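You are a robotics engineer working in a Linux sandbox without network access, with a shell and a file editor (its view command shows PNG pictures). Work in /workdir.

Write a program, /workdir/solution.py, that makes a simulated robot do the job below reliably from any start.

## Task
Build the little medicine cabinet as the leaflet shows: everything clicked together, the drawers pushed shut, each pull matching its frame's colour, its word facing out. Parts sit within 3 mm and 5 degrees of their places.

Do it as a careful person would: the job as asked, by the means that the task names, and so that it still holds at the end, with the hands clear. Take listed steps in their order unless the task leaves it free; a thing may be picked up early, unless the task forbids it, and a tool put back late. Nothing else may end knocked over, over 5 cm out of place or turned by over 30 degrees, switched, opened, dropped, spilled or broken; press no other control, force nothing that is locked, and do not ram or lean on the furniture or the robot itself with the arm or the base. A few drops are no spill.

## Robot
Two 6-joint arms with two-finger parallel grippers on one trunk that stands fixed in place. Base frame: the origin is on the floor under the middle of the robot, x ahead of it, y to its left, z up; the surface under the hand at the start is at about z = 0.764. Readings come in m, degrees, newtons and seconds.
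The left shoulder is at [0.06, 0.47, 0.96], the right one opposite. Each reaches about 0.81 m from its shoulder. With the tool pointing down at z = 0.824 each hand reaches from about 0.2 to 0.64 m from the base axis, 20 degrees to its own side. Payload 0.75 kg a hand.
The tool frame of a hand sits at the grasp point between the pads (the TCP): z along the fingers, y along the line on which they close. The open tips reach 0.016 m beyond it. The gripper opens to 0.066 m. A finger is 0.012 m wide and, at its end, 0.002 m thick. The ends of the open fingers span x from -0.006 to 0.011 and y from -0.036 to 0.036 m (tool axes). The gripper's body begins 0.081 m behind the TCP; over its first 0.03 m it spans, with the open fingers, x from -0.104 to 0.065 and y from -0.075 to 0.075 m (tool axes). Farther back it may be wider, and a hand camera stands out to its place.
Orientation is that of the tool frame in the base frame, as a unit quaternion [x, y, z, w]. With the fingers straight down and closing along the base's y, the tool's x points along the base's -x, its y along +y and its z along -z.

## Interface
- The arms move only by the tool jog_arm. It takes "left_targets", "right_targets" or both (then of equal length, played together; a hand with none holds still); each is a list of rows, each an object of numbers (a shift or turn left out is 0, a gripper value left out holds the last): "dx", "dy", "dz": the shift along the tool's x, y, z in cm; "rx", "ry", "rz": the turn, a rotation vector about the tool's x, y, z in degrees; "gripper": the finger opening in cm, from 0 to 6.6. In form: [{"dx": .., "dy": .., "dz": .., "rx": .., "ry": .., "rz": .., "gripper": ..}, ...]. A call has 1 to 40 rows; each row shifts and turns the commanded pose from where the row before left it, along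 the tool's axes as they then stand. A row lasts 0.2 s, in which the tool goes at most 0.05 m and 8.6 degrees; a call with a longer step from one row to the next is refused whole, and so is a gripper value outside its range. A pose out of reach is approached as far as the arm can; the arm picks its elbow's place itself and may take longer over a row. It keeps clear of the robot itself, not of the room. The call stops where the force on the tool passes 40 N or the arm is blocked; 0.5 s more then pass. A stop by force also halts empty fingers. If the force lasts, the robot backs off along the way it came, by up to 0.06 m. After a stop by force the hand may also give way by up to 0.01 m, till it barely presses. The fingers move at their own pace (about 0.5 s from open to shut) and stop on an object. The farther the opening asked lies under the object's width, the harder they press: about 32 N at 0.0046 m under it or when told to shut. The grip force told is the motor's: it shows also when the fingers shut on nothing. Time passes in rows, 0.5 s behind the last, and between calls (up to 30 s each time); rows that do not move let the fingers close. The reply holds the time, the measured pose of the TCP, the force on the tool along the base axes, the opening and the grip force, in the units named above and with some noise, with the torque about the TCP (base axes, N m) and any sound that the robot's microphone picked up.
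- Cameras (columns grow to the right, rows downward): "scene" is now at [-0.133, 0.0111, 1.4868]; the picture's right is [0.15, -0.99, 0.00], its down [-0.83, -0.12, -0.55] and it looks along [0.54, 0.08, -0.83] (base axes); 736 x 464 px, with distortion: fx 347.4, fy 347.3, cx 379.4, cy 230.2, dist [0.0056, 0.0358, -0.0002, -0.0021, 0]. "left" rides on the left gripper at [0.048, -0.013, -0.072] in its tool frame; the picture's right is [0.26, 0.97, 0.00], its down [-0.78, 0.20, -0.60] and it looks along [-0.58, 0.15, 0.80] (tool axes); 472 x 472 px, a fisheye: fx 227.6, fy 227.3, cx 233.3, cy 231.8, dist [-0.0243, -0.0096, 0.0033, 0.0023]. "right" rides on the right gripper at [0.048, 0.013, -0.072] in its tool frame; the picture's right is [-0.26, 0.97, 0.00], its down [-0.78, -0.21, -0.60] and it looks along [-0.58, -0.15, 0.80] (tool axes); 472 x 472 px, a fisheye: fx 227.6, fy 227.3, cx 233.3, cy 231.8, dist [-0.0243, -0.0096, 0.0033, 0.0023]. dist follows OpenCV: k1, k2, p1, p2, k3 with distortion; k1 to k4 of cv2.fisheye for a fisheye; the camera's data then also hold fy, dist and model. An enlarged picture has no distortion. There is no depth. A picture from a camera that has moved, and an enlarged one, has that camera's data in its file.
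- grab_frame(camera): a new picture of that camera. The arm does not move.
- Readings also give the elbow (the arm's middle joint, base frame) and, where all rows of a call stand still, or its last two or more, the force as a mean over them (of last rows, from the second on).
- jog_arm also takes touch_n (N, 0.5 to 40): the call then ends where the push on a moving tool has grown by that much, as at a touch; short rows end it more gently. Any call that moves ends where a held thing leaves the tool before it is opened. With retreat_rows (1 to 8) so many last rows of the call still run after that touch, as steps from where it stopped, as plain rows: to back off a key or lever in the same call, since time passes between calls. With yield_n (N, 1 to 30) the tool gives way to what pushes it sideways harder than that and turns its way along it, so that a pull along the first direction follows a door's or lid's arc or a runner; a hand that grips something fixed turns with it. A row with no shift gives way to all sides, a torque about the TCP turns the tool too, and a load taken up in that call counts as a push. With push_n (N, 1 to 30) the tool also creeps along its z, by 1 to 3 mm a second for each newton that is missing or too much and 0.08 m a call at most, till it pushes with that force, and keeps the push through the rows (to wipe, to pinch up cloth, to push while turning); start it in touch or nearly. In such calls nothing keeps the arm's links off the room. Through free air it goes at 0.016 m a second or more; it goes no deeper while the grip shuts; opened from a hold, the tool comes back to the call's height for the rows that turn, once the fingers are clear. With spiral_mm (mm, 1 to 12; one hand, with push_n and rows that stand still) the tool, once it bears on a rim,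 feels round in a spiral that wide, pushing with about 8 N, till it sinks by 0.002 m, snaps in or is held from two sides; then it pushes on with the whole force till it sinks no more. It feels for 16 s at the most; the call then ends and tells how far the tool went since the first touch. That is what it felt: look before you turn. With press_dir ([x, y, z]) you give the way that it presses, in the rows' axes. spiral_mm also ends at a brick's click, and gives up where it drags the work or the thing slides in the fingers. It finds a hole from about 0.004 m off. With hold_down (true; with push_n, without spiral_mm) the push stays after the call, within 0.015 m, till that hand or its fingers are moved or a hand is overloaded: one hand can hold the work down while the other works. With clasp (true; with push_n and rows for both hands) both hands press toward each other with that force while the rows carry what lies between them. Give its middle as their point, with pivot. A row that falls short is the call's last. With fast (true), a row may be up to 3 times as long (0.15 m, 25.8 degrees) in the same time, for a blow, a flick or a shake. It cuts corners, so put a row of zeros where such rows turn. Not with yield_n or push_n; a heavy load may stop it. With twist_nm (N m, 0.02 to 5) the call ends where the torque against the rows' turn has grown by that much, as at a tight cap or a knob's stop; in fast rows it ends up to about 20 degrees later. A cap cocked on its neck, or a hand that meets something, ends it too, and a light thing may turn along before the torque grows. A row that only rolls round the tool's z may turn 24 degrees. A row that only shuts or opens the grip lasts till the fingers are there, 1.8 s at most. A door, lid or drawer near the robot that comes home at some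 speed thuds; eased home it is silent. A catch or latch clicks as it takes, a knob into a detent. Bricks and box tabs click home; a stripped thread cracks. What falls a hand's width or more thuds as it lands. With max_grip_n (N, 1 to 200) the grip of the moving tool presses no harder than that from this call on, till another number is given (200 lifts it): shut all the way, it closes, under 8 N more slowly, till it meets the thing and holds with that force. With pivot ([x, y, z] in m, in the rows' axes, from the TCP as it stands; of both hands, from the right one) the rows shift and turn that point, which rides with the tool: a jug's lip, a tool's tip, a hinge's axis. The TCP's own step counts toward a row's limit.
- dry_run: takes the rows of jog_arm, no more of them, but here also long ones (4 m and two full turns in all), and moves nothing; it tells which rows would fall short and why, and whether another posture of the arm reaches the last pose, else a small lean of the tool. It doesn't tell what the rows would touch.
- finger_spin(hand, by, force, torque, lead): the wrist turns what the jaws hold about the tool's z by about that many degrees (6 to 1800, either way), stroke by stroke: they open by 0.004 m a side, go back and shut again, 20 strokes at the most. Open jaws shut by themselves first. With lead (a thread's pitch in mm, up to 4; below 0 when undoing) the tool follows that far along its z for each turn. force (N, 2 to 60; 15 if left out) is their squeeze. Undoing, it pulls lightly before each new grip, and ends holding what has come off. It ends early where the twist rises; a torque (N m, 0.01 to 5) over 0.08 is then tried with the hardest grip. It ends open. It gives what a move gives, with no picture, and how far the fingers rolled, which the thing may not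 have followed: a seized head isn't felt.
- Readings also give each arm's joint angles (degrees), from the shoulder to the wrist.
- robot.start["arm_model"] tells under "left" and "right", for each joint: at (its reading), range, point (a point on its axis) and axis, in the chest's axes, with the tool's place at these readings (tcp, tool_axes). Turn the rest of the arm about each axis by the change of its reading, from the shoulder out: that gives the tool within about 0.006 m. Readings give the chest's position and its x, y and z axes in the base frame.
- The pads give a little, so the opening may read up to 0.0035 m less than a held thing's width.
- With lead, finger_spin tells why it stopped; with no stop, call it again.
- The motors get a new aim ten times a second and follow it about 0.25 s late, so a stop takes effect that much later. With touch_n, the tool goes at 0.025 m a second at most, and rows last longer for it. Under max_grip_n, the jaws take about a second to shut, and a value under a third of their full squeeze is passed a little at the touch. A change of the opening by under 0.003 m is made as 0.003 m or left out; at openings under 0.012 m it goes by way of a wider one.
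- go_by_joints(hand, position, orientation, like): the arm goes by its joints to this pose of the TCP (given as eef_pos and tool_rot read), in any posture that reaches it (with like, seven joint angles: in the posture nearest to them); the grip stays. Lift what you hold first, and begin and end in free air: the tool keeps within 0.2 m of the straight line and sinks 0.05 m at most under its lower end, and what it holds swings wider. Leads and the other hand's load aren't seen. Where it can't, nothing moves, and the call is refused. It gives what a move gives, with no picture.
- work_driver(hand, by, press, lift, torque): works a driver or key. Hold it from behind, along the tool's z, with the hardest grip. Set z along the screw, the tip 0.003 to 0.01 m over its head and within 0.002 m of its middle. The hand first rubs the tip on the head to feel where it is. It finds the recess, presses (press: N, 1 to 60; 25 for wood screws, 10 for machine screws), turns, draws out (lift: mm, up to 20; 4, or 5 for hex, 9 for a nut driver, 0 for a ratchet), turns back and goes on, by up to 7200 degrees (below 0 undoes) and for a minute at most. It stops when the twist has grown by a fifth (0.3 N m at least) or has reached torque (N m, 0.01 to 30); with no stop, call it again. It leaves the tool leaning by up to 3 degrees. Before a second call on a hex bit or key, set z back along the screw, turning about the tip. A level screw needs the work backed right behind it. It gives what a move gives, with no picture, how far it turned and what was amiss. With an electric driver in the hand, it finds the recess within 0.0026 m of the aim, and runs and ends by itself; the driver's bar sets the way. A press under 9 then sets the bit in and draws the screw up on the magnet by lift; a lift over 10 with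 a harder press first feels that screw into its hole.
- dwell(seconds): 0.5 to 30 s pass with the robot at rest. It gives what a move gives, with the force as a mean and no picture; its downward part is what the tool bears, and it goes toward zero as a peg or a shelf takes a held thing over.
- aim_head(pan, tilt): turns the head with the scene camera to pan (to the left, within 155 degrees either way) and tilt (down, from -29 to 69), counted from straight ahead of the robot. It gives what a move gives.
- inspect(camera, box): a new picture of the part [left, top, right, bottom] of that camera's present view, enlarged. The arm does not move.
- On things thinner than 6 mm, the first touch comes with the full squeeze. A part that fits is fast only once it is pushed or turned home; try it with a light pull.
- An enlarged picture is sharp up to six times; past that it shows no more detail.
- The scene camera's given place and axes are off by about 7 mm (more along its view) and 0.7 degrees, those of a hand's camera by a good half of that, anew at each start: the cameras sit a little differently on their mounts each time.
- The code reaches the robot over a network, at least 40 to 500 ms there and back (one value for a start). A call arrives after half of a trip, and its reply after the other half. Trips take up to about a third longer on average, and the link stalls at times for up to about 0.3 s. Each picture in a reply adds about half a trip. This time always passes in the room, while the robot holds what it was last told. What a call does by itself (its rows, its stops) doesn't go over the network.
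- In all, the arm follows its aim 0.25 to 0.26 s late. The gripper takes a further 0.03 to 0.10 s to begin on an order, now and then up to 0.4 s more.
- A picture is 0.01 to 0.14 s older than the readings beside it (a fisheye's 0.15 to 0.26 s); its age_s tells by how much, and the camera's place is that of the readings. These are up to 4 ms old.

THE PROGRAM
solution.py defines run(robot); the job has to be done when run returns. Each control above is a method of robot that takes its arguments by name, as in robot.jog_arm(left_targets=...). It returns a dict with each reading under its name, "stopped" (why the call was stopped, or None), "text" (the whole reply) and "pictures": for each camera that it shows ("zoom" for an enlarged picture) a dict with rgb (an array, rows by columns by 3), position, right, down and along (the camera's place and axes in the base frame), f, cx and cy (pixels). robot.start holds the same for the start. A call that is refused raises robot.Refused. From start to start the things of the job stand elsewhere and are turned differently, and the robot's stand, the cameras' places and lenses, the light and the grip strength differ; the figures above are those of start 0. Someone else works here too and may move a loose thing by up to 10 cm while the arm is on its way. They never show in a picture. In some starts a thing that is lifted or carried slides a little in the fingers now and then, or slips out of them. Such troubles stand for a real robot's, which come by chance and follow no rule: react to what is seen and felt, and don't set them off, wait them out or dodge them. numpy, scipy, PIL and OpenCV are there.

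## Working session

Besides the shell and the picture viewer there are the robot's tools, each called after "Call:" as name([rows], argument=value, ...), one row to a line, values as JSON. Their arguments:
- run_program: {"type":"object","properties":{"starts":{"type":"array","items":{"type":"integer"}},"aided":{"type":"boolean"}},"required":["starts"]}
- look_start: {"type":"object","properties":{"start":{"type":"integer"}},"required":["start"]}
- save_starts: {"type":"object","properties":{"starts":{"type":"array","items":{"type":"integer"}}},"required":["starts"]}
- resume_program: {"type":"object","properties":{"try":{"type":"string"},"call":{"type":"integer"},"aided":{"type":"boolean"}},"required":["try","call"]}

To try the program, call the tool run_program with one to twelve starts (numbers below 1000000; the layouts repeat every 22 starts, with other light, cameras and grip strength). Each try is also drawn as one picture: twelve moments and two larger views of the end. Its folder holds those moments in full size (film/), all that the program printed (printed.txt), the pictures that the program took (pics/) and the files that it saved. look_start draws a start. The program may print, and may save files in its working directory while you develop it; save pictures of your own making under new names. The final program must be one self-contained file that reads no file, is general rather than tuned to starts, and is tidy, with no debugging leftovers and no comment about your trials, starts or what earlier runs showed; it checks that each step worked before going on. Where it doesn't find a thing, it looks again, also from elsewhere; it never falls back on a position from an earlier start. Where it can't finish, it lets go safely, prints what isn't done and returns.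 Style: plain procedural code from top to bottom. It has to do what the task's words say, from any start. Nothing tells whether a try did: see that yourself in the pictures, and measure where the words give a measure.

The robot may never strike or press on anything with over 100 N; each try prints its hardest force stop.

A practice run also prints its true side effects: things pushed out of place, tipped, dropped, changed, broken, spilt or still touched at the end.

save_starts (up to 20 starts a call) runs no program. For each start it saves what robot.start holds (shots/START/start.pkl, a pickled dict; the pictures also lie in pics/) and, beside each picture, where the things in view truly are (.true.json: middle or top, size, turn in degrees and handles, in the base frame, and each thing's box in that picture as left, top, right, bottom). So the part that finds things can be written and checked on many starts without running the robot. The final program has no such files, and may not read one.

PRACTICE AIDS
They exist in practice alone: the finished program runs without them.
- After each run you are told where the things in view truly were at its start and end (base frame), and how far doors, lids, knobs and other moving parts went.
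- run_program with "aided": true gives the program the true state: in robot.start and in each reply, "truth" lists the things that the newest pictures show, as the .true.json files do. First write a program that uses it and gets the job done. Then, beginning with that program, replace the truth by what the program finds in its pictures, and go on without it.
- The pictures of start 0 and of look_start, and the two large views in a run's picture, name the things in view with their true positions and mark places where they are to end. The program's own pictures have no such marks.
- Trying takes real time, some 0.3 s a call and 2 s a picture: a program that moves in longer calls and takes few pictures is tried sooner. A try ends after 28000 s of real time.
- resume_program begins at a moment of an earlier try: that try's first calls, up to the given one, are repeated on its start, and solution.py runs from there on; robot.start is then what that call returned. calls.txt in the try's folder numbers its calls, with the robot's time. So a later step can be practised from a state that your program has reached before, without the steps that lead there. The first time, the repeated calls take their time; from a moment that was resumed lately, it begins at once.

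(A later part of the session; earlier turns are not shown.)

```bash
cd /workdir; cat src/f_look.py src/g_find.py
```

```text
# ---------------------------------------------------------------- looking

def photograph(camera, points=None):
    """A picture, enlarged round these points (in the camera's frame) where that helps."""
    if points is not None:
        lens = state.lens[camera]
        size = np.array(lens["rgb"].shape[1::-1])
        pixels = np.clip(project(lens, points), 0, size - 1)
        half = max((np.ptp(pixels, axis=0) / size).max() / 2, 0.075) * size
        if half[0] < 0.37 * size[0] or camera == "scene":
            half = np.minimum(half, size / 2)
            centre = np.clip((pixels.min(0) + pixels.max(0)) / 2, half, size - half)
            box = [int(v) for v in np.r_[centre - half, centre + half]]
            return take_readings(state.robot.inspect(camera=camera, box=box))["pictures"]["zoom"]
    return take_readings(state.robot.grab_frame(camera=camera))["pictures"][camera]


def eye(camera):
    """True pose of a camera."""
    return state.head if camera == "scene" else tool(camera) @ state.mount[camera]


def look(camera, shape, guess, spread, screens=(), picture=None, trust=None, astray=0):
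    """Pose of a shape as a camera sees it, the share of its edges that were found, and the error's covariance.

    astray: how far the shape may be from the guess, if that is more than its edges can be followed.
    """
    if picture is None:
        picture = photograph(camera, around(shape, inv(eye(camera)) @ guess, 4 + max(spread[0], astray)))
    to_camera = inv(eye(camera))
    screens = [(other, to_camera @ place) for other, place in screens if in_front(to_camera, other, place, shape, guess)]
    starts = [to_camera @ guess]
    if astray:
        starts.append(centre_by_colour(picture, shape, starts[0], 1.5 * astray)[0])
    fits = [fit_shape(picture, shape, start, spread, screens, trust) for start in starts]
    place, share, covariance = max(fits, key=lambda fit: fit[1])
    note("look", camera, picture, shape, place, share, gap_between(starts[0], place), screens)
    return eye(camera) @ place, share, covariance


def in_front(to_camera, screen, screen_place, shape, place):
    """Whether one shape may hide some of another."""
    balls = []
    for corners in (around(screen, to_camera @ screen_place, 0), around(shape, to_camera @ place, 0)):
        centre = corners.mean(0)
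        balls.append((centre, np.arcsin(min(1, norm(corners[0] - centre) / norm(centre)))))
    (a, half_a), (b, half_b) = balls
    return np.arccos(np.clip(unit(a) @ unit(b), -1, 1)) < half_a + half_b


def find_mount(hand):
    """Finds where the camera sits on the hand from the open fingers in its picture."""
    fingers = finger_shape(state.gap[hand])
    guess = inv(state.told_mount[hand])
    picture = photograph(hand, apply(guess, block((-10, 14), (-50, 50), (0, 20))))
    fits = [fit_shape(picture, fingers, guess @ shift(z=z), (5, 0.2)) for z in (0, -6, 6)]
    place, share, _ = max(fits, key=lambda fit: fit[1])
    note("mount", hand, picture, fingers, place, share, gap_between(guess, place))
    if share > 0.8:
        state.mount[hand] = inv(place)
    return share > 0.8


def hand_and_load(hand):
    fingers = [(finger_shape(round(state.gap[hand])), tool(hand))]
    return fingers + [(load.shape, load.place) for load in state.held.values() if load is not None]


def hands():
    return [(hand_shape(round(state.gap[hand])), tool(hand)) for hand in SHOULDER]


def is_held(part):
    return any(part is load for load in state.held.values())


def take_bearings(hand):
    """Finds the pose of a hand's camera from the known things in its picture, and learns the arm's errors from it."""
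    to_camera = inv(eye(hand))
    things = [(shape, place) for shape, place in known_things(state.held[hand] or state.held[other_hand(hand)])
              for centre in [apply(to_camera @ place, middle_of(shape))] if unit(centre)[2] > 0.55 and centre[2] < 380]
    if sum(np.ptp(around(shape, UPRIGHT, 0), axis=0).max() for shape, _ in things) < 100:
        return False
    scenery, new = join(things), len(state.sightings[hand]) < 3
    place, share, covariance = look(hand, scenery, UPRIGHT, (8, 3) if new else (4, 1.5), hand_and_load(hand),
                                    photograph(hand), (20, 6), astray=25 * new)
    if share < 0.5:
        return False
    middle = pose(middle_of(scenery))
    weight = np.linalg.cholesky(inv(4 * covariance + np.diag(np.repeat((1.2, 0.3), 3) ** 2))).T
    state.sightings[hand].append((state.joints[hand], to_camera @ place @ middle, middle, weight))
    learn_errors(hand)
    return True


def learn_errors(hand):
    """Fits the joints' zero errors to all that the hand's camera has seen, most closely to what it saw last."""
    sightings = state.sightings[hand][-12:]

    def misfit(errors):
        gaps = [weight @ gap_between(true_tool(hand, q, errors) @ state.mount[hand] @ seen, place)
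                for q, seen, place, weight in sightings]
        gaps[-1] *= 2.5
        return np.r_[np.ravel(gaps), errors / (1.5, 1.5, 1.5, 2.5, 2.5, 2.5, 8, 8, 3)]

    before = tool(hand)
    state.errors[hand] = least_squares(misfit, state.errors[hand], loss="soft_l1", f_scale=3).x
    note("errors", hand, state.errors[hand], "shift", gap_between(before, tool(hand)))

# ---------------------------------------------------------------- finding the parts with the head's camera

BOARD = 773.0
WORK_AREA = block((200, 640), (-330, 660), (BOARD, BOARD + 50))
ON_FRONT, ON_BACK, ON_SIDE = spin((0, -90, 0)), spin((0, 90, 0)), spin((90, 0, 0))
RESTS = {"frame": [shift(z=55.3)], "top": [shift(z=5)], "drawer": [UPRIGHT],
         "handle": [UPRIGHT, shift(z=7.85) @ ON_FRONT],
         "pull": [shift(z=8) @ ON_FRONT, UPRIGHT, shift(z=21) @ ON_SIDE]}
SET_DOWN = {**RESTS, "pull": RESTS["pull"][:2] + [shift(z=8) @ ON_BACK]}


def make_parts():
    kit = [(colour + " frame", frame_shape(colour)) for colour in COLOURS]
    kit += [("top", top_shape()), ("handle", handle_shape())]
    kit += [(count + " drawer", drawer_shape()) for count in ("first", "second", "third")]
    kit += [(colour + " pull", pull_shape(colour)) for colour in COLOURS]
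    return {name: SimpleNamespace(name=name, kind=name.split()[-1], shape=shape, middle=middle_of(shape), place=None,
                                  grasps=grasps_of(name.split()[-1], shape), level=None, pushes=0) for name, shape in kit}


def cabinet():
    """The blue frame with all that has been fitted to it."""
    return state.parts["blue frame"]


def slot(level, out=0):
    return shift(-58 - out, 0, 50 * level - 46.9)


def drawers_in_cabinet(but=None):
    return [(drawer.shape, slot(level, drawer.out)) for level, drawer in state.drawers.items() if level != but]


def placed(things, place):
    return [(shape, place @ seat) for shape, seat in things]


def on_plane(picture, pixels, height):
    """Points at this height that an enlarged picture of the head's camera shows at these pixels."""
    rays = np.c_[(np.atleast_2d(pixels) - (picture["cx"], picture["cy"])) / picture["f"], np.ones(len(np.atleast_2d(pixels)))]
    rays = rays @ state.head[:3, :3].T
    return state.head[:3, 3] + rays * (height - state.head[2, 3]) / rays[:, 2:]


def find_board(picture):
    """Corners of the wooden board."""
    wood = cv2.morphologyEx(np.uint8(colour_maps(picture)["wood"] > 0.5), cv2.MORPH_OPEN, np.ones((5, 5), np.uint8))
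    count, labels, stats, _ = cv2.connectedComponentsWithStats(cv2.morphologyEx(wood, cv2.MORPH_CLOSE, np.ones((9, 9), np.uint8)))
    if count < 2:
        raise Stuck("the kit's board is not in view")
    pixels = np.argwhere(labels == 1 + stats[1:, cv2.CC_STAT_AREA].argmax())[:, ::-1]
    corners = cv2.boxPoints(cv2.minAreaRect(np.float32(on_plane(picture, pixels, BOARD)[:, :2])))
    return np.c_[corners, np.full(4, BOARD)]


def inside_board(points):
    """How far points lie within the board's outline."""
    edges = unit(np.roll(state.board, -1, 0) - state.board)
    inward = np.cross(Z, edges)
    inward *= np.sign(inward[0] @ (state.board.mean(0) - state.board[0]))
    return (points @ inward.T - (state.board * inward).sum(1)).min(-1)


def resting_trust(place, across, upright):
    """How far a thing that rests on the board may be from a guess, along and about each of its own axes."""
    vertical = np.abs(place[2, :3]) > 0.7
    return np.r_[np.where(vertical, upright[0], across[0]), np.where(vertical, across[1], upright[1])]


def guesses_at(picture, part, pixel):
    """The poses in which the part's outline best covers a patch of its colour."""
    to_camera, middle = inv(state.head), part.middle
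    size = norm(np.ptp(around(part.shape, UPRIGHT, 0), axis=0))
    guesses = []
    for rest in RESTS[part.kind]:
        row = []
        for yaw in range(0, 180 if part.kind in ("top", "pull") else 360, 10):
            place = shift(z=BOARD) @ spin(yaw * Z) @ rest
            height = apply(place, middle)[2]
            place[:3, 3] += on_plane(picture, pixel, height)[0] - apply(place, middle)
            seen, score = centre_by_colour(picture, part.shape, to_camera @ place, 0.3 * size)
            place[:3, 3] += on_plane(picture, project(picture, apply(seen, middle)), height)[0] - apply(place, middle)
            row.append((score, place))
        scores = np.array([score for score, _ in row])
        guesses += [guess for k, guess in enumerate(row) if guess[0] >= scores.take(range(k - 3, k + 4), mode="wrap").max()]
    return [place for _, place in sorted(guesses, key=lambda guess: -guess[0])[:5]]


def search(parts):
    """Looks for parts all over the board. Those that are not found get no place."""
    for part in parts:
        part.place = None
    wide = photograph("scene", apply(inv(state.head), WORK_AREA))
    state.board = find_board(wide)
    height, width = wide["rgb"].shape[:2]
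    near = inside_board(on_plane(wide, np.argwhere(np.ones((height, width)))[:, ::-1], BOARD + 12)).reshape(height, width)
    per_mm = wide["f"] / norm(state.board.mean(0) - state.head[:3, 3])
    for kinds, radius, margin in ((("frame",), 35, 20), (("drawer", "top"), 35, 0), (("handle",), 8, 60), (("pull",), 6, 60)):
        for colour in sorted({part.shape["colours"][0] for part in parts if part.kind in kinds}):
            wanted = [part for part in parts if part.kind in kinds and part.shape["colours"][0] == colour]
            unexplained = colour_maps(wide)[colour] * (near > -margin)
            for _ in range(len(wanted) + 4):
                for shape, place in known_things():
                    for name, mask in silhouettes(wide, shape, inv(state.head) @ place).items():
                        if colour in (name, "white"):
                            unexplained = unexplained * (1 - cv2.dilate(mask, np.ones((5, 5), np.uint8)))
                _, strength, _, pixel = cv2.minMaxLoc(cv2.GaussianBlur(unexplained, (0, 0), radius * per_mm))
                missing = {part.kind: part for part in wanted[::-1] if part.place is None}
                if not missing or strength < 0.2:
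                    break
                if not identify(wide, pixel, missing.values()):
                    cv2.circle(unexplained, pixel, int(1.5 * radius * per_mm + 5), 0, -1)


def known_things(but=None):
    return [(part.shape, part.place) for part in state.parts.values() if part.place is not None and part is not but]


def identify(wide, pixel, parts):
    """Takes a close look at a patch of colour and gives the part that fits it its place."""
    guesses = [(part, guess) for part in parts for guess in guesses_at(wide, part, pixel)]
    part, guess = guesses[0]
    picture = photograph("scene", around(part.shape, inv(state.head) @ guess, 22))
    fits = []
    for part, guess in guesses:
        trust = resting_trust(guess, (20, 20), state.head_doubt)
        spread = resting_trust(guess, (5, 10) if part.kind in ("handle", "pull") else (12, 6), (3, 0.7))
        fits.append((*look("scene", part.shape, guess, spread, known_things(), picture, trust)[:2], part))
    place, share, part = max(fits, key=lambda fit: fit[1])
    if share < 0.75 and state.ready:
        askew = [(*look("scene", part.shape, guess, spread, known_things(), picture, (25, 25))[:2], part)
                 for part, guess in guesses for spread in ((10, 8), (12, 14))]
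        place, share, part = max(fits + [fit for fit in askew if fit[1] > share + 0.1], key=lambda fit: fit[1])
        ray, sunk = apply(place, part.middle) - state.head[:3, 3], BOARD - lowest(part.shape, place)
        place = pose(ray * max(sunk - 2, 0) / ray[2]) @ place
    if share > 0.6:
        part.place = right_way_round(picture, state.head, part, place)
        part.picture = {key: value for key, value in picture.items() if key != "maps"}
    return share > 0.6


def lowest(shape, place):
    return apply(place, np.concatenate(shape["corners"]))[:, 2].min()


def lies_flat(part):
    return np.abs(part.place[2, :3]).max() > np.cos(np.radians(3)) and lowest(part.shape, part.place) < BOARD + 9


def right_way_round(picture, camera, part, place):
    """Of the poses in which a pull has the same outline, the one that its seam, holes and word show."""
    if part.kind != "pull":
        return place
    middle = pose(middle_of(part.shape))
    spots = np.array(block(np.arange(-6, 6.1, 0.4), np.arange(-18, 18.1, 0.6), (-10.6, 10.6))
                     + block((-8, 8), np.arange(-18, 18.1, 0.6), np.arange(-8.4, 8.5, 0.4)))
    faces = np.where(np.abs(spots) == (8, 0.1, 10.6), np.sign(spots), 0)
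    view = inv(camera) @ place @ middle
    pixels = project(picture, apply(view, spots))
    facing = (faces * unit(inv(view)[:3, 3] - spots)).sum(1)
    shade = -np.log(sample(picture["rgb"].astype(np.float32), pixels).sum(1) + 30)
    weight = np.where(facing > 0.2, facing, 0)
    for face in np.unique(faces, axis=0):
        on_face = (faces == face).all(1)
        shade[on_face] -= np.median(shade[on_face])
    options = []
    for flip in (UPRIGHT, spin(180 * X), spin(180 * Y), spin(180 * Z)):
        x, y, z = (apply(flip, spots) + middle[:3, 3]).T
        holes = (z < 0.1) & (np.abs(x) < 3) & (np.abs(np.abs(y) - 11) < 3)
        seam = np.exp(-((z - 9.5) / 0.6) ** 2)
        word = (x < -7.9) & (np.abs(z - 13.5) < 2.3) & (np.abs(y) < 16)
        misfit = np.clip(shade, -0.15, 0.6) - 0.5 * holes - 0.25 * seam - 0.35 * word
        options.append((weight @ misfit ** 2, place @ middle @ flip @ inv(middle)))
    note("faces", sorted(round(cost / weight.sum() * 1000, 1) for cost, _ in options))
    return min(options, key=lambda option: option[0])[1]


def level_head():
    """Corrects the height and tilt of the head's camera so that the large parts stand level on the board."""
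    large = [part for part in state.parts.values() if part.kind in ("frame", "top", "drawer") and part.place is not None]
    centre = state.board.mean(0)

    def correction(values):
        return pose(centre + values[0] * Z, turn((*values[1:], 0))) @ pose(-centre)

    def misfit(values):
        feet = [correction(values) @ part.place @ inv(RESTS[part.kind][0]) for part in large]
        return np.r_[np.ravel([(foot[2, 3] - BOARD, *(200 * foot[2, :2])) for foot in feet]), values / (10, 1, 1)]

    fix = correction(least_squares(misfit, np.zeros(3), loss="soft_l1").x)
    state.head, state.head_doubt = fix @ state.head, (0.7, 0.4)
    state.board = apply(fix, state.board) * (1, 1, 0) + BOARD * Z
    for part in large:
        foot = fix @ part.place @ inv(RESTS[part.kind][0])
        ray = (foot - state.head)[:3, 3]
        guess = pose(foot[:3, 3] + ray * (BOARD - foot[2, 3]) / ray[2], turn(heading(foot) * Z)) @ RESTS[part.kind][0]
        trust = resting_trust(guess, (20, 20), state.head_doubt)
        part.place = look("scene", part.shape, guess, resting_trust(guess, (3, 2), (1, 0.4)), known_things(part), part.picture, trust)[0]
        part.picture = None


def look_for(part, shape, screens):
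    """Looks with the head's camera whether a part is near its place."""
    upright = (0.7, 0.4) if part is cabinet() else (3, 3)
    spread, trust = resting_trust(part.place, (5, 4), upright), resting_trust(part.place, (20, 20), upright)
    place, share, _ = look("scene", shape, part.place, spread, screens + hands(), None, trust, astray=25)
    if share > 0.68:
        part.place = place
    return share > 0.68


def check_cabinet():
    """Measures where the cabinet stands. Returns whether it is still near its place."""
    whole = cabinet()
    found = look_for(whole, join(state.body), known_things(whole) + placed(drawers_in_cabinet(), whole.place))
    whole.place = shift(*whole.place[:2, 3], BOARD) @ spin(heading(whole.place) * Z) @ RESTS["frame"][0]
    return found


def check_drawers():
    """Measures how far the cabinet's drawers are out. One that is found lying elsewhere becomes a loose part again."""
    whole = cabinet()
    picture = photograph("scene", apply(inv(state.head), around(whole.shape, whole.place, 25)))
    others = known_things(whole) + hands()
    body = look("scene", join(state.body), whole.place, (2, 2, 2, 0.1, 0.1, 0.5),
                others + placed(drawers_in_cabinet(), whole.place), picture, (5, 5, 5, 0.03, 0.03, 2))[0]
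    for level, drawer in sorted(state.drawers.items(), reverse=True):
        screens = others + placed(state.body + drawers_in_cabinet(level), body)
        best = 0.5, None
        for out in (drawer.out, *range(0, 110, 12)):
            sag = 0.2 + max(out - 25, 0) / 8
            leeway = np.array([5, 1, sag, 0.2, sag, 0.6])
            place, share, _ = look("scene", drawer.shape, body @ slot(level, out), leeway, screens, picture, leeway)
            best = max(best, (share, -gap_between(body @ slot(level), place)[0]), key=lambda fit: fit[0])
            if share > 0.7:
                break
        note("drawer", level, *best)
        if best[1] is not None:
            drawer.out = max(best[1], 0)
        elif not any(other.out > 10 for other in state.drawers.values() if other is not drawer):
            search([drawer])
            if drawer.place is not None:
                state.parts[drawer.name] = state.drawers.pop(level)
    note("truth", "small drawer", "blue drawer frame")
    whole.shape = join(state.body + drawers_in_cabinet())


def refresh():
    """Checks with the head's camera that the parts are where they were, and looks for those that are not."""
    if not is_held(cabinet()):
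        if cabinet().place is None or not check_cabinet():
            search([cabinet()])
            if cabinet().place is None or not check_cabinet():
                raise Stuck("the blue frame is not found")
        if state.drawers:
            check_drawers()
    wide = photograph("scene", apply(inv(state.head), WORK_AREA))
    for part in state.parts.values():
        if part.place is not None and part is not cabinet() and not is_held(part):
            share = share_shown(wide, part.shape, part.place, known_things(part))
            if share is not None and share < 0.7 and not look_for(part, part.shape, known_things(part)):
                part.place = None
    lost = [part for part in state.parts.values() if part.place is None]
    note("lost", [part.name for part in lost])
    if lost:
        search(lost)


def share_shown(picture, shape, place, screens):
    """The share of a shape's edges that a picture of the head's camera shows in place, or None if the shape is hidden."""
    to_camera = inv(state.head)
    found = edge_evidence(picture, shape, to_camera @ place, placed(screens, to_camera), 3)
    if found is None or found[2].sum() < 30:
        return None
    note("there", shape["colours"][0], (found[1].max(1) > 0.2).sum() / found[2].sum())
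    return (found[1].max(1) > 0.2).sum() / found[2].sum()
```

```bash
cd /workdir; cat src/j_fit.py; cat dev.py; cat e9.py; cat mk.sh
```

```text
# ---------------------------------------------------------------- fitting parts together

# How far from its seat a part first meets the cabinet, and how far it may then be off to the side.
ENTRY = {"frame": (5.3, 0.7), "top": (5, 0.7), "handle": (9.7, 0.6), "pull": (8.6, 0.4)}


def about_point(covariance, shape, place):
    """The covariance of a shape's pose, for the origin of the frame in which the shape has that place."""
    lever = carried(place @ pose(middle_of(shape)))
    return lever @ covariance @ lever.T


def watch(hand, part, goal):
    """Brings a free hand's camera to where it sees, from the side, a part meet the cabinet. Returns whether it can."""
    things = known_things() + [(hand_shape(round(state.gap[other_hand(hand)])), tool(other_hand(hand)))]
    corners = apply(goal, part.shape["edges"][::len(part.shape["edges"]) // 25, :3])
    point, side = apply(goal, part.middle * (part.kind != "drawer")), np.sign(-SHOULDER[hand][1])
    options = []
    for yaw, slope, reach, dip in product((45, 60, 75, 90), (15, 25, 35, 45), (200, 250, 300), (26, 40, 55, 68)):
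        swing = turn((heading(goal if part.kind in ("drawer", "pull") else UPRIGHT) + side * yaw) * Z)
        camera = point - reach * swing @ turn(slope * Y) @ X
        view = pose(camera, swing @ turn((90 + slope + dip) * Y)) @ pose(-state.mount[hand][:3, 3])
        options.append((strain(hand, view) + abs(yaw - 70) / 40 + slope / 40 + reach / 200, camera, view))
    best = np.inf, None
    for cost, camera, view in sorted(options, key=lambda option: option[0]):
        if cost >= best[0]:
            break
        screens = [solid @ inv(place) for shape, place in things if shape is not part.shape for solid in shape["solids"]]
        screens += [solid @ inv(view) for solid in hand_shape(66)["solids"][:4]]
        cost += 3 * np.mean(first_hit(screens, camera, corners)[0] < 0.97)
        cost += 0.3 * max(25 - room_for_arm(hand, joints_to(hand, view), 66, things), 0)
        if cost < best[0]:
            best = cost, view
    if best[1] is None:
        return False
    note("watch", hand, best[0], np.int32(best[1][:3, 3]), np.int32(joints_to(hand, best[1])))
    travel(hand, joints_to(hand, best[1]), 66)
    take_bearings(hand)
    return True


def fused(views, prior):
    """The pose that agrees best with several (share, pose, covariance) and, weakly, with a prior one."""
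    information, pull = np.diag(np.repeat((6.0, 5.0), 3) ** -2), np.zeros(6)
    for _, seen, doubt in views.values():
        information, pull = information + inv(doubt), pull + inv(doubt) @ gap_between(prior, seen)
    return moved(prior, inv(information) @ pull)


def sight(hand, cameras, goal, seat, base):
    """Corrects the pose that the held part is to get, and its grip, from how the cameras see it beside its base.

    cameras: for each, where on the cabinet it last saw the seat.
    base: the shape that has the seat, its place on the cabinet, and the cabinet's other pieces.
    """
    part = state.held[hand]
    shape, base_seat, others = base
    points = np.r_[around(part.shape, part.place, 10), around(part.shape, goal, 20)]
    pictures = {camera: photograph(camera, None if camera == hand else apply(inv(eye(camera)), points)) for camera in cameras}
    check_grip(hand)
    if hand in cameras:
        look_at_load(hand, pictures[hand])
        cameras[hand] = inv(cabinet().place) @ goal
    prior, views = inv(goal) @ part.place, {}
    for spread, (camera, picture) in product(((5, 4), (2, 1.5)), pictures.items()):
        seen_goal = cabinet().place @ cameras[camera]
        seen = part.place if camera == hand else seen_goal @ fused(views, prior)
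        screens = placed(others, seen_goal @ inv(seat))
        screens += hand_and_load(hand)[:1] if camera == hand else [(hand_shape(round(state.gap[hand])), seen @ part.grip)]
        found, base_share, base_doubt = look(camera, shape, seen_goal @ inv(seat) @ base_seat, (spread[0], 1),
                                             screens + [(part.shape, seen)], picture, (6, 1.5))
        if base_share < 0.5:
            continue
        found_goal = found @ inv(base_seat) @ seat
        cameras[camera] = inv(cabinet().place) @ found_goal
        if camera == hand:
            seen, share, part_doubt = look(camera, part.shape, seen, (0.5, 1), screens + [(shape, found)], picture, (2, 1))
        else:
            seen, share, part_doubt = look(camera, part.shape, found_goal @ inv(seen_goal) @ seen, spread,
                                           screens + [(shape, found)], picture, (6, 5))
        if share < 0.6 or (camera in views and share + base_share < views[camera][0] - 0.05):
            continue
        ray = np.r_[seen[:3, :3].T @ unit((seen - eye(camera))[:3, 3]), 0, 0, 0]
        doubt = about_point(part_doubt, part.shape, UPRIGHT) + about_point(base_doubt, shape, inv(seen) @ found)
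        doubt += np.diag(np.repeat((0.2, 0.3 + 1.2 * (camera == hand)), 3) ** 2) + np.outer(ray, ray) * 2.5 ** 2
        views[camera] = share + base_share, inv(found_goal) @ seen, doubt
        note("sight", camera, gap_between(UPRIGHT, views[camera][1]), np.sqrt(np.diag(doubt)))
    if not views:
        raise Stuck(f"the place for the {part.name} is not seen")
    relative = fused(views, prior)
    note("relative", gap_between(UPRIGHT, relative), list(views))
    held = pose(rotation=goal[:3, :3] @ relative[:3, :3])
    held[:3, 3] = (tool(hand) - held @ part.grip)[:3, 3]
    part.place, part.grip = held, inv(held) @ tool(hand)
    return held @ inv(relative)


def cabinet_stays():
    before = cabinet().place
    if not check_cabinet() or norm((cabinet().place - before)[:3, 3]) > 15:
        raise Stuck("the cabinet is no longer where it was")


def drop_in(hand, seat, base):
    """Lowers the held part onto its base till it has caught there, and presses it home if it is a small one."""
    part = state.held[hand]
    entry, fine = ENTRY[part.kind]
    hover(hand, cabinet().place @ seat @ part.grip, (entry + 22) * Z)
    look_at_load(hand)
    cameras = [other_hand(hand)] * watch(other_hand(hand), part, shift(z=entry) @ cabinet().place @ seat)
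    cameras = dict.fromkeys(cameras + ["scene"] + [hand] * (part.kind == "pull"), seat)
    cabinet_stays()
    goal = sight(hand, cameras, cabinet().place @ seat, seat, base)
    state.snapped = False
    for _ in range(8):
        follow(hand, straight_path(hand, state.joints[hand], joints_to(hand, shift(z=entry + 14) @ goal @ part.grip), 8))
        follow(hand, straight_path(hand, state.joints[hand], above(hand, shift(z=entry) @ goal @ part.grip, 5), 4))
        goal = sight(hand, cameras, goal, seat, base)
        note("truth", part.name.split()[0], "blue drawer frame")
        foot = inv(part.grip) @ shift(z=-50 * (part.kind == "frame"))
        if np.abs(gap_between(goal, part.place)[[0, 1, 3, 4, 5]]).max() > 3.5:
            continue
        line_up(hand, shift(z=entry) @ goal @ part.grip, foot, fine)
        lower(hand, (part.place - goal)[2, 3] - entry + 6)
        note("lowered", gap_between(shift(z=entry) @ goal, part.place), state.force[hand])
        if state.snapped:
            return
        goal = sight(hand, cameras, goal, seat, base)
        note("truth", part.name.split()[0], "blue drawer frame")
        miss = gap_between(shift(z=entry) @ goal, part.place)
        if miss[2] < -2 and norm(miss[:2]) < 2.5:
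            if part.kind in ("frame", "top"):
                return
            press(hand, unit(0.2 * (part.kind == "pull") * cabinet().place[:3, 0] - Z))
            if state.snapped:
                return
    raise Stuck(f"the {part.name} does not go into its place")


def run_up(hand, goal):
    """Brings the held drawer's back end close before the middle of the frame's opening."""
    part, end, offset = state.held[hand], shift(x=110), np.zeros(6)
    for _ in range(6):
        move_through(hand, [moved(goal @ shift(x=x) @ end, offset) @ inv(end) @ part.grip for x in (-127, -114)], 5)
        miss = gap_between(goal @ shift(x=-114) @ end, part.place @ end)
        note("miss", miss)
        if (np.abs(miss) < (2.5, 1.3, 0.8, 1, 1.2, 1.2)).all():
            return
        offset -= 0.3 * miss


def slide_in(hand, level, short):
    """Carries the held drawer into its frame, till it is about `short` of being shut. Returns how far it is out."""
    part, seat, base = state.held[hand], slot(level) @ shift(z=2.3), (cabinet().shape, UPRIGHT, [])
    hover(hand, cabinet().place @ seat @ shift(x=-126) @ part.grip, 4 * Z)
    look_at_load(hand)
    cameras = [other_hand(hand)] * watch(other_hand(hand), part, cabinet().place @ seat @ shift(x=-115))
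    cameras = dict.fromkeys(cameras + ["scene", hand], seat)
    cabinet_stays()
    goal = sight(hand, cameras, cabinet().place @ seat, seat, base)
    move_through(hand, [goal @ shift(x=x) @ part.grip for x in (-126, -116)], 5)
    try:
        for _ in range(10):
            goal = sight(hand, cameras, goal, seat, base)
            out = -gap_between(goal, part.place)[0]
            note("truth", "small drawer", "blue drawer frame")
            if out < short + 4:
                return out
            if out > 107:
                run_up(hand, goal)
                glide(hand, (-gap_between(goal, part.place)[0] - 102) * goal[:3, 0], 2, free=False)
            else:
                move_through(hand, [goal @ shift(x=-max(out - 26, short)) @ part.grip], 4, free=False)
            before = cabinet().place
            check_cabinet()
            goal = cabinet().place @ inv(before) @ goal
        raise Stuck(f"the {part.name} does not go into its frame")
    except Stuck:
        move_through(hand, [goal @ shift(x=-126) @ part.grip], 5, free=False)
        raise


def fingertip_pose(point, direction, back):
    """The hand and tool pose that best bring the shut fingertips to a point, along a direction, from `back` before it."""
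    tips, options = np.concatenate(finger_shape(0)["corners"]), []
    for lean, yaw, roll in product(range(0, 61, 10), range(0, 360, 15), range(0, 360, 45)):
        approach = turn(yaw * Z) @ turn(-lean * Y) @ -Z
        if (lean or not yaw) and approach @ direction > 0.3:
            target = grasp_at(point, approach, turn(roll * approach) @ turn(yaw * Z) @ Y, 0)
            target = pose(-((apply(target, tips[tips[:, 2] > 0]) - point) @ direction).max() * direction) @ target
            options += [(strain(hand, target) + 3 * (1 - approach @ direction), hand, target) for hand in SHOULDER]
    best = np.inf, None, None
    for cost, hand, target in sorted(options, key=lambda option: option[0]):
        if cost >= best[0]:
            break
        cost += approach_cost(hand, pose(-5 * direction) @ target, 0, [-back * direction / 2, -back * direction], known_things())
        if cost < best[0]:
            best = cost, hand, target
    note("fingertip", best[1], best[0], best[1] and np.int32(joints_to(best[1], best[2])), best[1] and best[2][:3, 2])
    return best[1:]

import pickle as _pk,time as _time
np.set_printoptions(precision=2,suppress=True,linewidth=170)
LOG=[];MOVES=[];VERB=True
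def extra(r=None):
    r=r or state.reply
    return ' | '.join(l for l in r['text'].split('\n') if not l.startswith(('time_s','left_','right_','chest','head pan','left joints allow','right joints allow')))
def tr(name): return [t for t in state.reply.get('truth') or [] if name in t['name']]
def tpose(t):
    c=np.array(t['centre'])*1000;n=t['name'];R=turn([0,0,t['yaw']+90])
    if 'pull' in n:
        return pose(c,R)@(spin([0,-90,0]) if t['tilt']>45 else np.eye(4))@shift(0,0,-10.5)
    off={'frame':(0,0,28 if 'blue' in n else 27.5),'top':(0,0,-5.5),'drawer':(-43.5,0,-21),'handle':(0,0,-21)}[n.split()[-1]]
    return pose(c,R)@pose(off)
class Counter:
    def __init__(s,robot,n=0): s.r=robot;s.n=n;s.start=robot.start;s.Refused=robot.Refused
    def __getattr__(s,k):
        f=getattr(s.r,k)
        def g(**a): s.n+=1;return f(**a)
        return g
SAVES={};TROUBLES=[];MAXT=6
def note(tag,*a):
    if tag=='move':
        h=a[0];r=state.reply
        MOVES.append(dict(h=h,aims=np.array(a[2]),q=state.joints[h].copy(),F=state.force[h].copy(),T=np.array(r[h+'_torque']),gap=state.gap[h],held=state.held[h] is not None,n=state.robot.n,t=r.get('time_s'),x=extra()))
        if extra().strip(): print('  ! call %d'%state.robot.n,extra()[:200])
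    elif tag in('look','mount'):
        cam,p,shape,place,share,gap=a[:6]
        if VERB: print('  ~%s %s #%d %.2f'%(cam,'/'.join(sorted(set(shape['colours']))),len(LOG),share),np.round(gap,1))
        if not hasattr(note,'last'): note.last=[None,0];note.f=open('log.stream','wb')
        fresh=note.last[0] is not p['rgb'];note.last[0]=p['rgb']
        small=lambda s:{k:(v.astype(np.float32) if k=='edges' else v) for k,v in s.items() if k in('solids','colours','edges','corners')}
        LOG.append(note.f.tell())
        if fresh: note.last[1]=LOG[-1]
        _pk.dump(dict(tag=tag,cam=cam,p={k:v for k,v in p.items() if k!='maps'} if fresh else note.last[1],shape=small(shape),place=place,share=share,gap=gap,screens=[({k:s[k] for k in('solids','colours')},q) for s,q in (a[6] if len(a)>6 else ())],truth=state.reply.get('truth'),t=state.reply.get('time_s'),eye=eye(cam)),note.f);note.f.flush()
    elif tag=='save':
        print('== %s call %d t=%.0f'%(a[0],state.robot.n,float(state.reply.get('time_s') or 0)))
        d={k:v for k,v in vars(state).items() if k not in('robot','reply','lens')};d['lens']={c:{k:(v if k!='rgb' else v.shape) for k,v in p.items() if k!='maps'} for c,p in state.lens.items()}
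        for p in state.parts.values(): p.picture=None
        with open('saves.stream','ab') as f: _pk.dump((state.robot.n,_pk.dumps((a[0],d))),f)
    elif tag=='trouble':
        TROUBLES.append(str(a[0]));print('!! TROUBLE',a[0],'call',state.robot.n)
        if len(TROUBLES)>=MAXT: raise RuntimeError('troubles')
    elif tag=='faces':
        print('  . faces',a[0])
    elif tag=='truth':
        for t in state.reply.get('truth') or []:
            if any(k in t['name'] for k in a) and abs(t['centre'][1]-cabinet().place[1,3]/1000)<0.04: print('     true',t['name'],t.get('centre'),t.get('yaw'),t.get('tilt'))
    else: print('  .',tag,*[np.round(v,2) if isinstance(v,(np.ndarray,float)) else v for v in a])
def restore(robot,blob,n):
    import base64,zlib
    name,d=_pk.loads(zlib.decompress(base64.b64decode(blob)));vars(state).update(d);state.robot=Counter(robot,n);take_readings(robot.start)
    for p in state.lens.values(): p['rgb']=np.zeros(p['rgb'],np.uint8)
def dend():
    _pk.dump(LOG,open('log.idx','wb'));_pk.dump(MOVES,open('moves.pkl','wb'))
def run(robot):
    import traceback,sys,io;msg='';out=sys.stdout;sys.stdout=buf=open('log.txt','w',buffering=1)
    try: main(robot)
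    except Exception: msg='\n'.join(l.strip() for l in traceback.format_exc().split('\n') if l.strip().startswith('File') or not l.startswith(' ')).replace('File "solution.py", ','').replace('\n',' | ');print(msg)
    import resource;print('cpu',_time.process_time(),'maxrss',resource.getrusage(0).ru_maxrss//1000);sys.stdout=out;dend();print(msg[-70:] or getattr(state,'summary',''),list(dict.fromkeys(TROUBLES)))
def main(robot):
    if BLOB: restore(robot,*BLOB)
    else: begin(Counter(robot))
    do_job();state.summary='left: %s'%[s[0] for s in steps_left()]
#!/bin/bash
cd /workdir; cat $(ls src/*.py | grep -v z_) dev.py "$@" > solution.py; python3 -m py_compile solution.py
```

```bash
cd /workdir; grep -n "TROUBLE" runs/030_start25/log.txt | head; grep -n "^cpu" runs/030_*/log.txt; n=$(grep -n "TROUBLE" runs/030_start25/log.txt | head -1 | cut -d: -f1); sed -n "$((n-14)),\$p" runs/030_start25/log.txt | cut -c1-200 | head -120
```

```text
779:!! TROUBLE the blue pull is not where it was call 334
983:!! TROUBLE the place for the blue pull is not seen call 435
989:!! TROUBLE the blue frame is not found call 440
991:!! TROUBLE the blue frame is not found call 441
993:!! TROUBLE the blue frame is not found call 442
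995:!! TROUBLE the blue frame is not found call 443
runs/030_start23/log.txt:1500:cpu 330.757507882 maxrss 297
runs/030_start25/log.txt:997:cpu 189.246865087 maxrss 320
runs/030_start26/log.txt:1686:cpu 352.408285931 maxrss 308
runs/030_start27/log.txt:1607:cpu 326.513523661 maxrss 299
runs/030_start28/log.txt:1607:cpu 372.715195795 maxrss 290
runs/030_start30/log.txt:1681:cpu 331.648686001 maxrss 305
runs/030_start31/log.txt:720:cpu 173.080634068 maxrss 296
runs/030_start32/log.txt:1617:cpu 308.338678362 maxrss 292
runs/030_start34/log.txt:1641:cpu 351.262802624 maxrss 313
runs/030_start35/log.txt:1679:cpu 384.455779403 maxrss 303
runs/030_start36/log.txt:1742:cpu 320.616223624 maxrss 314
runs/030_start37/log.txt:1667:cpu 338.537274878 maxrss 320
  . at [ 0.23 -0.18 -1.14] [ 0.1   0.17 -0.05]
  ~right blue #318 0.95 [ 0.5  0.1 -1.1 -0.4 -0.5  0.2]
  . grip [-0.14 -0.25 -0.63 -0.58  0.35 -0.22]
  . travel right 37 0.0 False
  ~right blue #319 0.78 [-0.1 -0.4 -1.1  0.3 -1.4 -0.1]
  ~right blue #320 0.83 [-2.1 -2.7 -3.4 -1.1  1.7  0.3]
  . at [-0.4   0.27 -1.62] [ 0.16  0.   -0.17]
  ~right blue #321 0.97 [ 2.  -2.2 -1.2 -0.   0.2 -0.4]
== set down call 330 t=0
  . plan blue pull 1 3.5 2.04 18 [('left', [308, -10, 791], [-54, 36, 96, -52, 26, -101]), ('left', [363, 224, 804], [-50, 18, 130, 74, 28, 60])]
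  . travel right 27 0.0 False
  . travel left 29 0.03 False
  ~left blue #322 0.00 [-6.2 -2.2  0.   0.   0.  -0.2]
the blue pull is not where it was
!! TROUBLE the blue pull is not where it was call 334
  . travel left 29 0.19 False
  ~scene blue/green/red/white/yellow #323 0.90 [0.3 0.1 1.1 0.2 0.1 0. ]
  ~scene blue/green/red/white/yellow #324 0.90 [-0.7 -0.4  2.1  0.   0.  -0. ]
  ~scene white #325 0.81 [-0.1 -0.3 -0.1  0.  -0.1  0.1]
  . drawer 0 0.81 0.49
     true blue drawer frame [0.446, 0.222, 0.801] -91.0 0
     true small drawer [0.432, 0.222, 0.803] -91.0 0
  . there white 0.85
  . there white 0.84
  . there blue 0.0
  ~scene blue #326 0.35 [43.7  9.2  8.2  1.  -0.8 -7.8]
  . there green 0.88
  . there yellow 0.9
  . lost ['blue pull']
  ~scene blue #327 0.87 [ 0.2 -0.1  1.7 -0.1  2.4 -0.5]
  ~scene blue #328 0.96 [-0.4 -1.5 -0.1  0.2  0.3  1.6]
  ~scene blue #329 0.48 [-2.9  0.  -2.4  0.1  1.9  0. ]
  ~scene blue #330 0.60 [-0.1 -1.4  3.3  1.5  0.2 -0.1]
  . faces [np.float64(0.1), np.float64(0.1), np.float64(39.9), np.float64(39.9)]
== refreshed call 341 t=0
  . step click the blue pull on
  . plan blue pull 2 7 1.98 63 [('right', [348, -65, 796], [52, 39, 81, 4, 59, -31]), ('right', [272, 51, 796], [66, 52, 55, 4, 71, -116]), ('left', [286, 51, 792], [-49, 52, 64, -27, 88, -43]), ('lef
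  . travel right 21 0.03 False
  ~right blue/green/red/white/yellow #331 0.73 [ 1.6 -1.6 -0.4 -0.1 -0.1 -0. ]
  . errors right [ 1.66  0.5  -0.14 -4.26 -0.47  4.46  0.19  3.4   2.97] shift [-0.21 -0.21  0.36 -0.03 -0.02  0.  ]
  ~right blue #332 1.00 [ 0.4 -0.3 -2.6  0.1  0.4  0.8]
  . at [ 0.46 -0.64  0.91] [0.14 0.05 0.13]
  . at [1.13 0.9  0.87] [ 0.11 -0.23 -0.02]
  . at [0.29 0.18 0.99] [ 0.06  0.02 -0.02]
  . gap 41.4
  . at [-0.82 -0.92 -3.85] [-0.36  0.4   0.22]
  ~right blue #333 0.71 [ 0.3 -0.1  0.7  0.   0.7 -0.2]
  ~right blue #334 0.79 [ 0.5 -0.2 -0.9  1.1  4.2  0.3]
  . grip [ 2.05  0.72 -2.14  1.1  -4.27  0.28]
  . travel right 17 0.0 False
  ~right blue #335 0.86 [-0.1  0.1  0.1  0.1  0.7 -0.2]
  ~right blue #336 0.86 [-0.1  0.1 -0.   0.1  0.9 -0.2]
  . at [-0.03 -1.3  -4.89] [-0.52 -0.23  0.1 ]
  ~right blue #337 0.96 [-1.3 -0.3 -2.2  0.3  0.1  0.4]
== set down call 358 t=0
  . plan blue pull 1 3.5 1.81 18 [('left', [287, 51, 790], [-49, 52, 65, -28, 87, -43]), ('left', [363, 224, 804], [-50, 18, 130, 74, 27, 60])]
  . travel right 25 0.0 False
  . travel left 28 0.0 False
  ~left blue #338 1.03 [-0.6  0.6  1.1  0.1 -0.4 -0.2]
  . at [ 0.95  1.1  -1.05] [-0.04 -0.18 -0.19]
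  . at [ 0.28 -0.67  0.52] [ 0.09 -0.07 -0.19]
  . gap 41.4
  . at [ 0.51  0.31 -4.09] [-0.43  0.34 -0.42]
  ~left blue #339 0.96 [ 0.3 -0.   1.4  0.3 -0.3 -0. ]
  . grip [-0.92 -0.09  0.38 -0.02 -0.5  -0.21]
  . travel left 42 2.23 False
  ~left blue/green/red/white/yellow #340 0.85 [-0.8  3.1  0.4  0.4  0.1  0.1]
  . errors left [-0.64  0.35 -0.17  1.63 -1.3  -0.09 -3.82  0.14 -0.32] shift [-0.65 -0.79  0.29 -0.23 -0.02 -0.07]
  ~left blue #341 1.00 [-0.3  0.8 -0.5  0.1 -0.2 -0. ]
  . watch right 2.27 [294  80 835] [ 67  37  85 -10  23  17]
  . travel right 26 0.0 False
  ~right blue/green/red/white/yellow #342 0.70 [-5.1 -6.7  4.  -0.8  0.1 -0.9]
  . errors right [ 1.8   0.33 -0.08 -4.31 -0.52  4.56  1.13  2.61  1.6 ] shift [ 0.16  0.19 -0.17 -0.09 -0.15 -0.05]
  ~scene blue/green/red/white/yellow #343 0.91 [ 0.6  0.   0.8  0.1 -0.  -0. ]
  ~left blue #344 1.02 [ 0.5  0.4  1.1  0.4 -0.7  0.4]
  ~right white #345 0.78 [-1.1 -0.8  0.8 -0.  -0.3 -0.2]
  ~right blue #346 0.94 [-0.4 -0.3 -0.5 -1.8  2.  -2.3]
  . sight right [-1.42 -0.5  32.19 -1.51  1.19 -1.87] [1.55 2.86 0.65 0.56 1.1  0.7 ]
  ~scene white #347 1.02 [ 0.3 -0.4  0.2  0.6  0.2  0.3]
  ~scene blue #348 0.00 [ 0.  0.  0.  0. -0.  0.]
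  ~left white #349 0.88 [-0.7 -0.5 -0.2 -0.1  0.6 -0.1]
  ~left blue #350 1.00 [ 0.1  0.2  0.6  0.4 -0.5  0. ]
  . sight left [-0.62  0.5  33.27  0.75 -1.87  0.55] [0.44 1.19 2.99 2.22 1.72 1.6 ]
  ~right white #351 0.80 [ 0.5  0.9 -0.3  0.1 -0.   0.1]
  ~right blue #352 0.95 [-1.2 -2.2  0.5 -0.5  1.1 -0.7]
  . sight right [-1.81 -1.08 32.49 -1.66  1.25 -1.98] [1.57 2.89 0.67 0.56 1.11 0.71]
  ~scene white #353 1.11 [ 0.1 -0.4 -0.   0.   0.   0. ]
  ~scene blue #354 0.00 [ 0.  0.  0.  0.  0. -0.]
  ~left white #355 0.88 [-0.1  0.  -0.3 -0.1  0.1 -0. ]
  ~left blue #356 1.00 [ 0.1  0.2  0.6  0.4 -0.5  0. ]
  . sight left [-0.62  0.43 33.58  0.84 -1.99  0.59] [0.45 1.2  3.04 2.23 1.73 1.6 ]
  . relative [-0.58  1.1  32.15 -1.25  0.12 -1.33] ['right', 'left']
  ~left blue #357 1.06 [ 0.2  0.5 -1.2  0.2 -1.2  1.3]
  ~right white #358 0.72 [0.2 0.4 0.5 0.1 0.  0. ]
  ~right blue #359 1.02 [ 0.6 -0.4  0.3 -0.4  1.5 -0.3]
  . sight right [ 2.98 -2.56 13.06 -1.13 -0.45  1.25] [3.13 5.41 1.85 0.8  1.87 1.23]
  ~scene white #360 0.00 [ 0. -0.  0.  0. -0.  0.]
  ~left white #361 1.01 [ 0.   1.6 -0.7 -0.   0.2 -0.1]
  ~left blue #362 1.05 [ 0.1  0.1  0.1  0.2 -0.6  0.2]
  . sight left [ 2.46 -3.71 13.42 -0.43 -2.75  1.83] [0.37 0.92 2.87 2.22 1.69 1.59]
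  ~right white #363 0.76 [ 0.1  0.  -0.1 -0.  -0.  -0. ]
  ~right blue #364 1.00 [-0.2 -0.1  0.  -0.2  1.3 -0.3]
  . sight right [ 2.28 -3.73 13.54 -1.21 -0.43  1.08] [3.1  5.42 1.83 0.79 1.85 1.22]
  ~scene white #365 0.00 [ 0. -0.  0.  0. -0.  0.]
  ~left white #366 0.99 [-0.   0.  -0.1 -0.1  0.  -0. ]
  ~left blue #367 1.05 [ 0.1  0.1  0.1  0.2 -0.6  0.2]
  . sight left [ 2.45 -3.75 13.49 -0.36 -2.8   1.85] [0.37 0.92 2.87 2.22 1.69 1.59]
  . relative [ 2.41 -3.65 13.6  -0.96 -1.74  1.36] ['right', 'left']
     true blue drawer frame [0.446, 0.222, 0.801] -91.0 0
     true blue drawer pull [0.376, 0.22, 0.81] 90.0 1
  ~left blue #368 1.06 [ 0.1  0.1  0.1  0.2 -0.6  0.5]
  ~right white #369 0.74 [-0.9 -1.4  0.4 -0.2  0.1 -0.4]
  ~right blue #370 0.82 [ 1.7  4.  -1.5  0.1  1.8 -0.7]
  . sight right [ 2.72  1.28 11.93 -0.37  0.69 -0.51] [2.05 3.56 1.19 0.67 1.31 1.11]
  ~scene white #371 0.00 [ 0. -0.  0.  0. -0.  0.]
  ~left white #372 0.98 [ 0.  -0.1  0.3 -0.1  0.3 -0.1]
  ~left blue #373 1.08 [ 0.1  0.   0.   0.2 -0.3  0.1]
  . sight left [ 1.01 -2.62 13.08 -0.17 -1.78  0.32] [0.37 0.98 2.88 2.22 1.69 1.59]
  ~right white #374 0.76 [ 0.5  0.8 -0.3  0.1 -0.   0.1]
  ~right blue #375 0.85 [ 1.5  3.  -0.9 -0.2  1.1  0.2]
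```

```bash
cd /workdir; n=$(grep -n "TROUBLE" runs/030_start31/log.txt | head -1 | cut -d: -f1); sed -n "$((n-22)),$((n+8))p" runs/030_start31/log.txt | cut -c1-330
```

```text
  . lost []
== refreshed call 284 t=0
  . step click the blue pull on
  . plan blue pull 2 7 4.18 516 [('right', [358, -70, 792], [69, 40, 99, -71, 48, 119]), ('right', [387, -64, 790], [37, 60, 52, 37, 88, 55]), ('left', [369, -53, 792], [-65, 46, 77, 39, 32, 114]), ('left', [360, 213, 804], [-53, 19, 128, 73, 28, 59])]
  . travel right 30 0.0 False
  ~right blue/green/yellow #291 0.90 [ 3.  -2.6 -2.4 -0.2 -0.1 -0.3]
  . errors right [-0.21  0.02 -0.32  0.71 -1.04  3.47 -8.73 -4.77  2.11] shift [ 0.01  0.85 -1.34 -0.16 -0.03 -0.1 ]
  ~right blue #292 0.97 [-0.8  0.  -2.1  0.2  0.4 -0.1]
  . at [0.78 0.17 0.42] [-0.08 -0.04  0.2 ]
  . at [0.38 1.   0.81] [-0.18  0.05  0.25]
  . gap 41.4
  . at [-0.18 -0.41 -0.74] [ 0.3  -0.07  0.05]
  ~right blue #293 0.95 [ 1.8  0.   0.2  0.4 -0.2 -0.1]
  . grip [-0.33  0.15  1.06  0.55  0.13  0.3 ]
  . travel right 20 0.0 False
  ~right blue #294 0.90 [ 0.   0.3  0.3  0.6  0.1 -0. ]
  . at [ 0.63 -0.17 -1.61] [ 0.3  -0.19 -0.  ]
  ~right blue #295 0.94 [ 0.4  0.7 -1.   0.1 -0.3  0.3]
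== set down call 300 t=0
  . plan blue pull 1 3.5 1.96 14 [('left', [369, -53, 791], [-65, 46, 77, 40, 32, 113]), ('left', [360, 213, 804], [-53, 19, 128, 73, 28, 59])]
  . travel right 37 704.68 [19, 29, 29, 29, 29, 29, 29, 29, 30, 30, 30, 30, 30, 30, 30, 16, 0, -11, 2, 7, 12, 29, 30, 30, 30, 30, 30, 30, 30, 30, 30, 30, 30, 30, 30, 20, 20]
the right arm finds no clear way
!! TROUBLE the right arm finds no clear way call 300
  . travel right 37 704.68 [19, 29, 29, 29, 29, 29, 29, 29, 30, 30, 30, 30, 30, 30, 30, 16, 0, -11, 2, 7, 12, 29, 30, 30, 30, 30, 30, 30, 30, 30, 30, 30, 30, 30, 30, 20, 20]
the right arm finds no clear way
!! TROUBLE the right arm finds no clear way call 300
  . travel right 37 704.68 [19, 29, 29, 29, 29, 29, 29, 29, 30, 30, 30, 30, 30, 30, 30, 16, 0, -11, 2, 7, 12, 29, 30, 30, 30, 30, 30, 30, 30, 30, 30, 30, 30, 30, 30, 20, 20]
the right arm finds no clear way
!! TROUBLE the right arm finds no clear way call 300
  . travel right 37 704.68 [19, 29, 29, 29, 29, 29, 29, 29, 30, 30, 30, 30, 30, 30, 30, 16, 0, -11, 2, 7, 12, 29, 30, 30, 30, 30, 30, 30, 30, 30, 30, 30, 30, 30, 30, 20, 20]
the right arm finds no clear way
```

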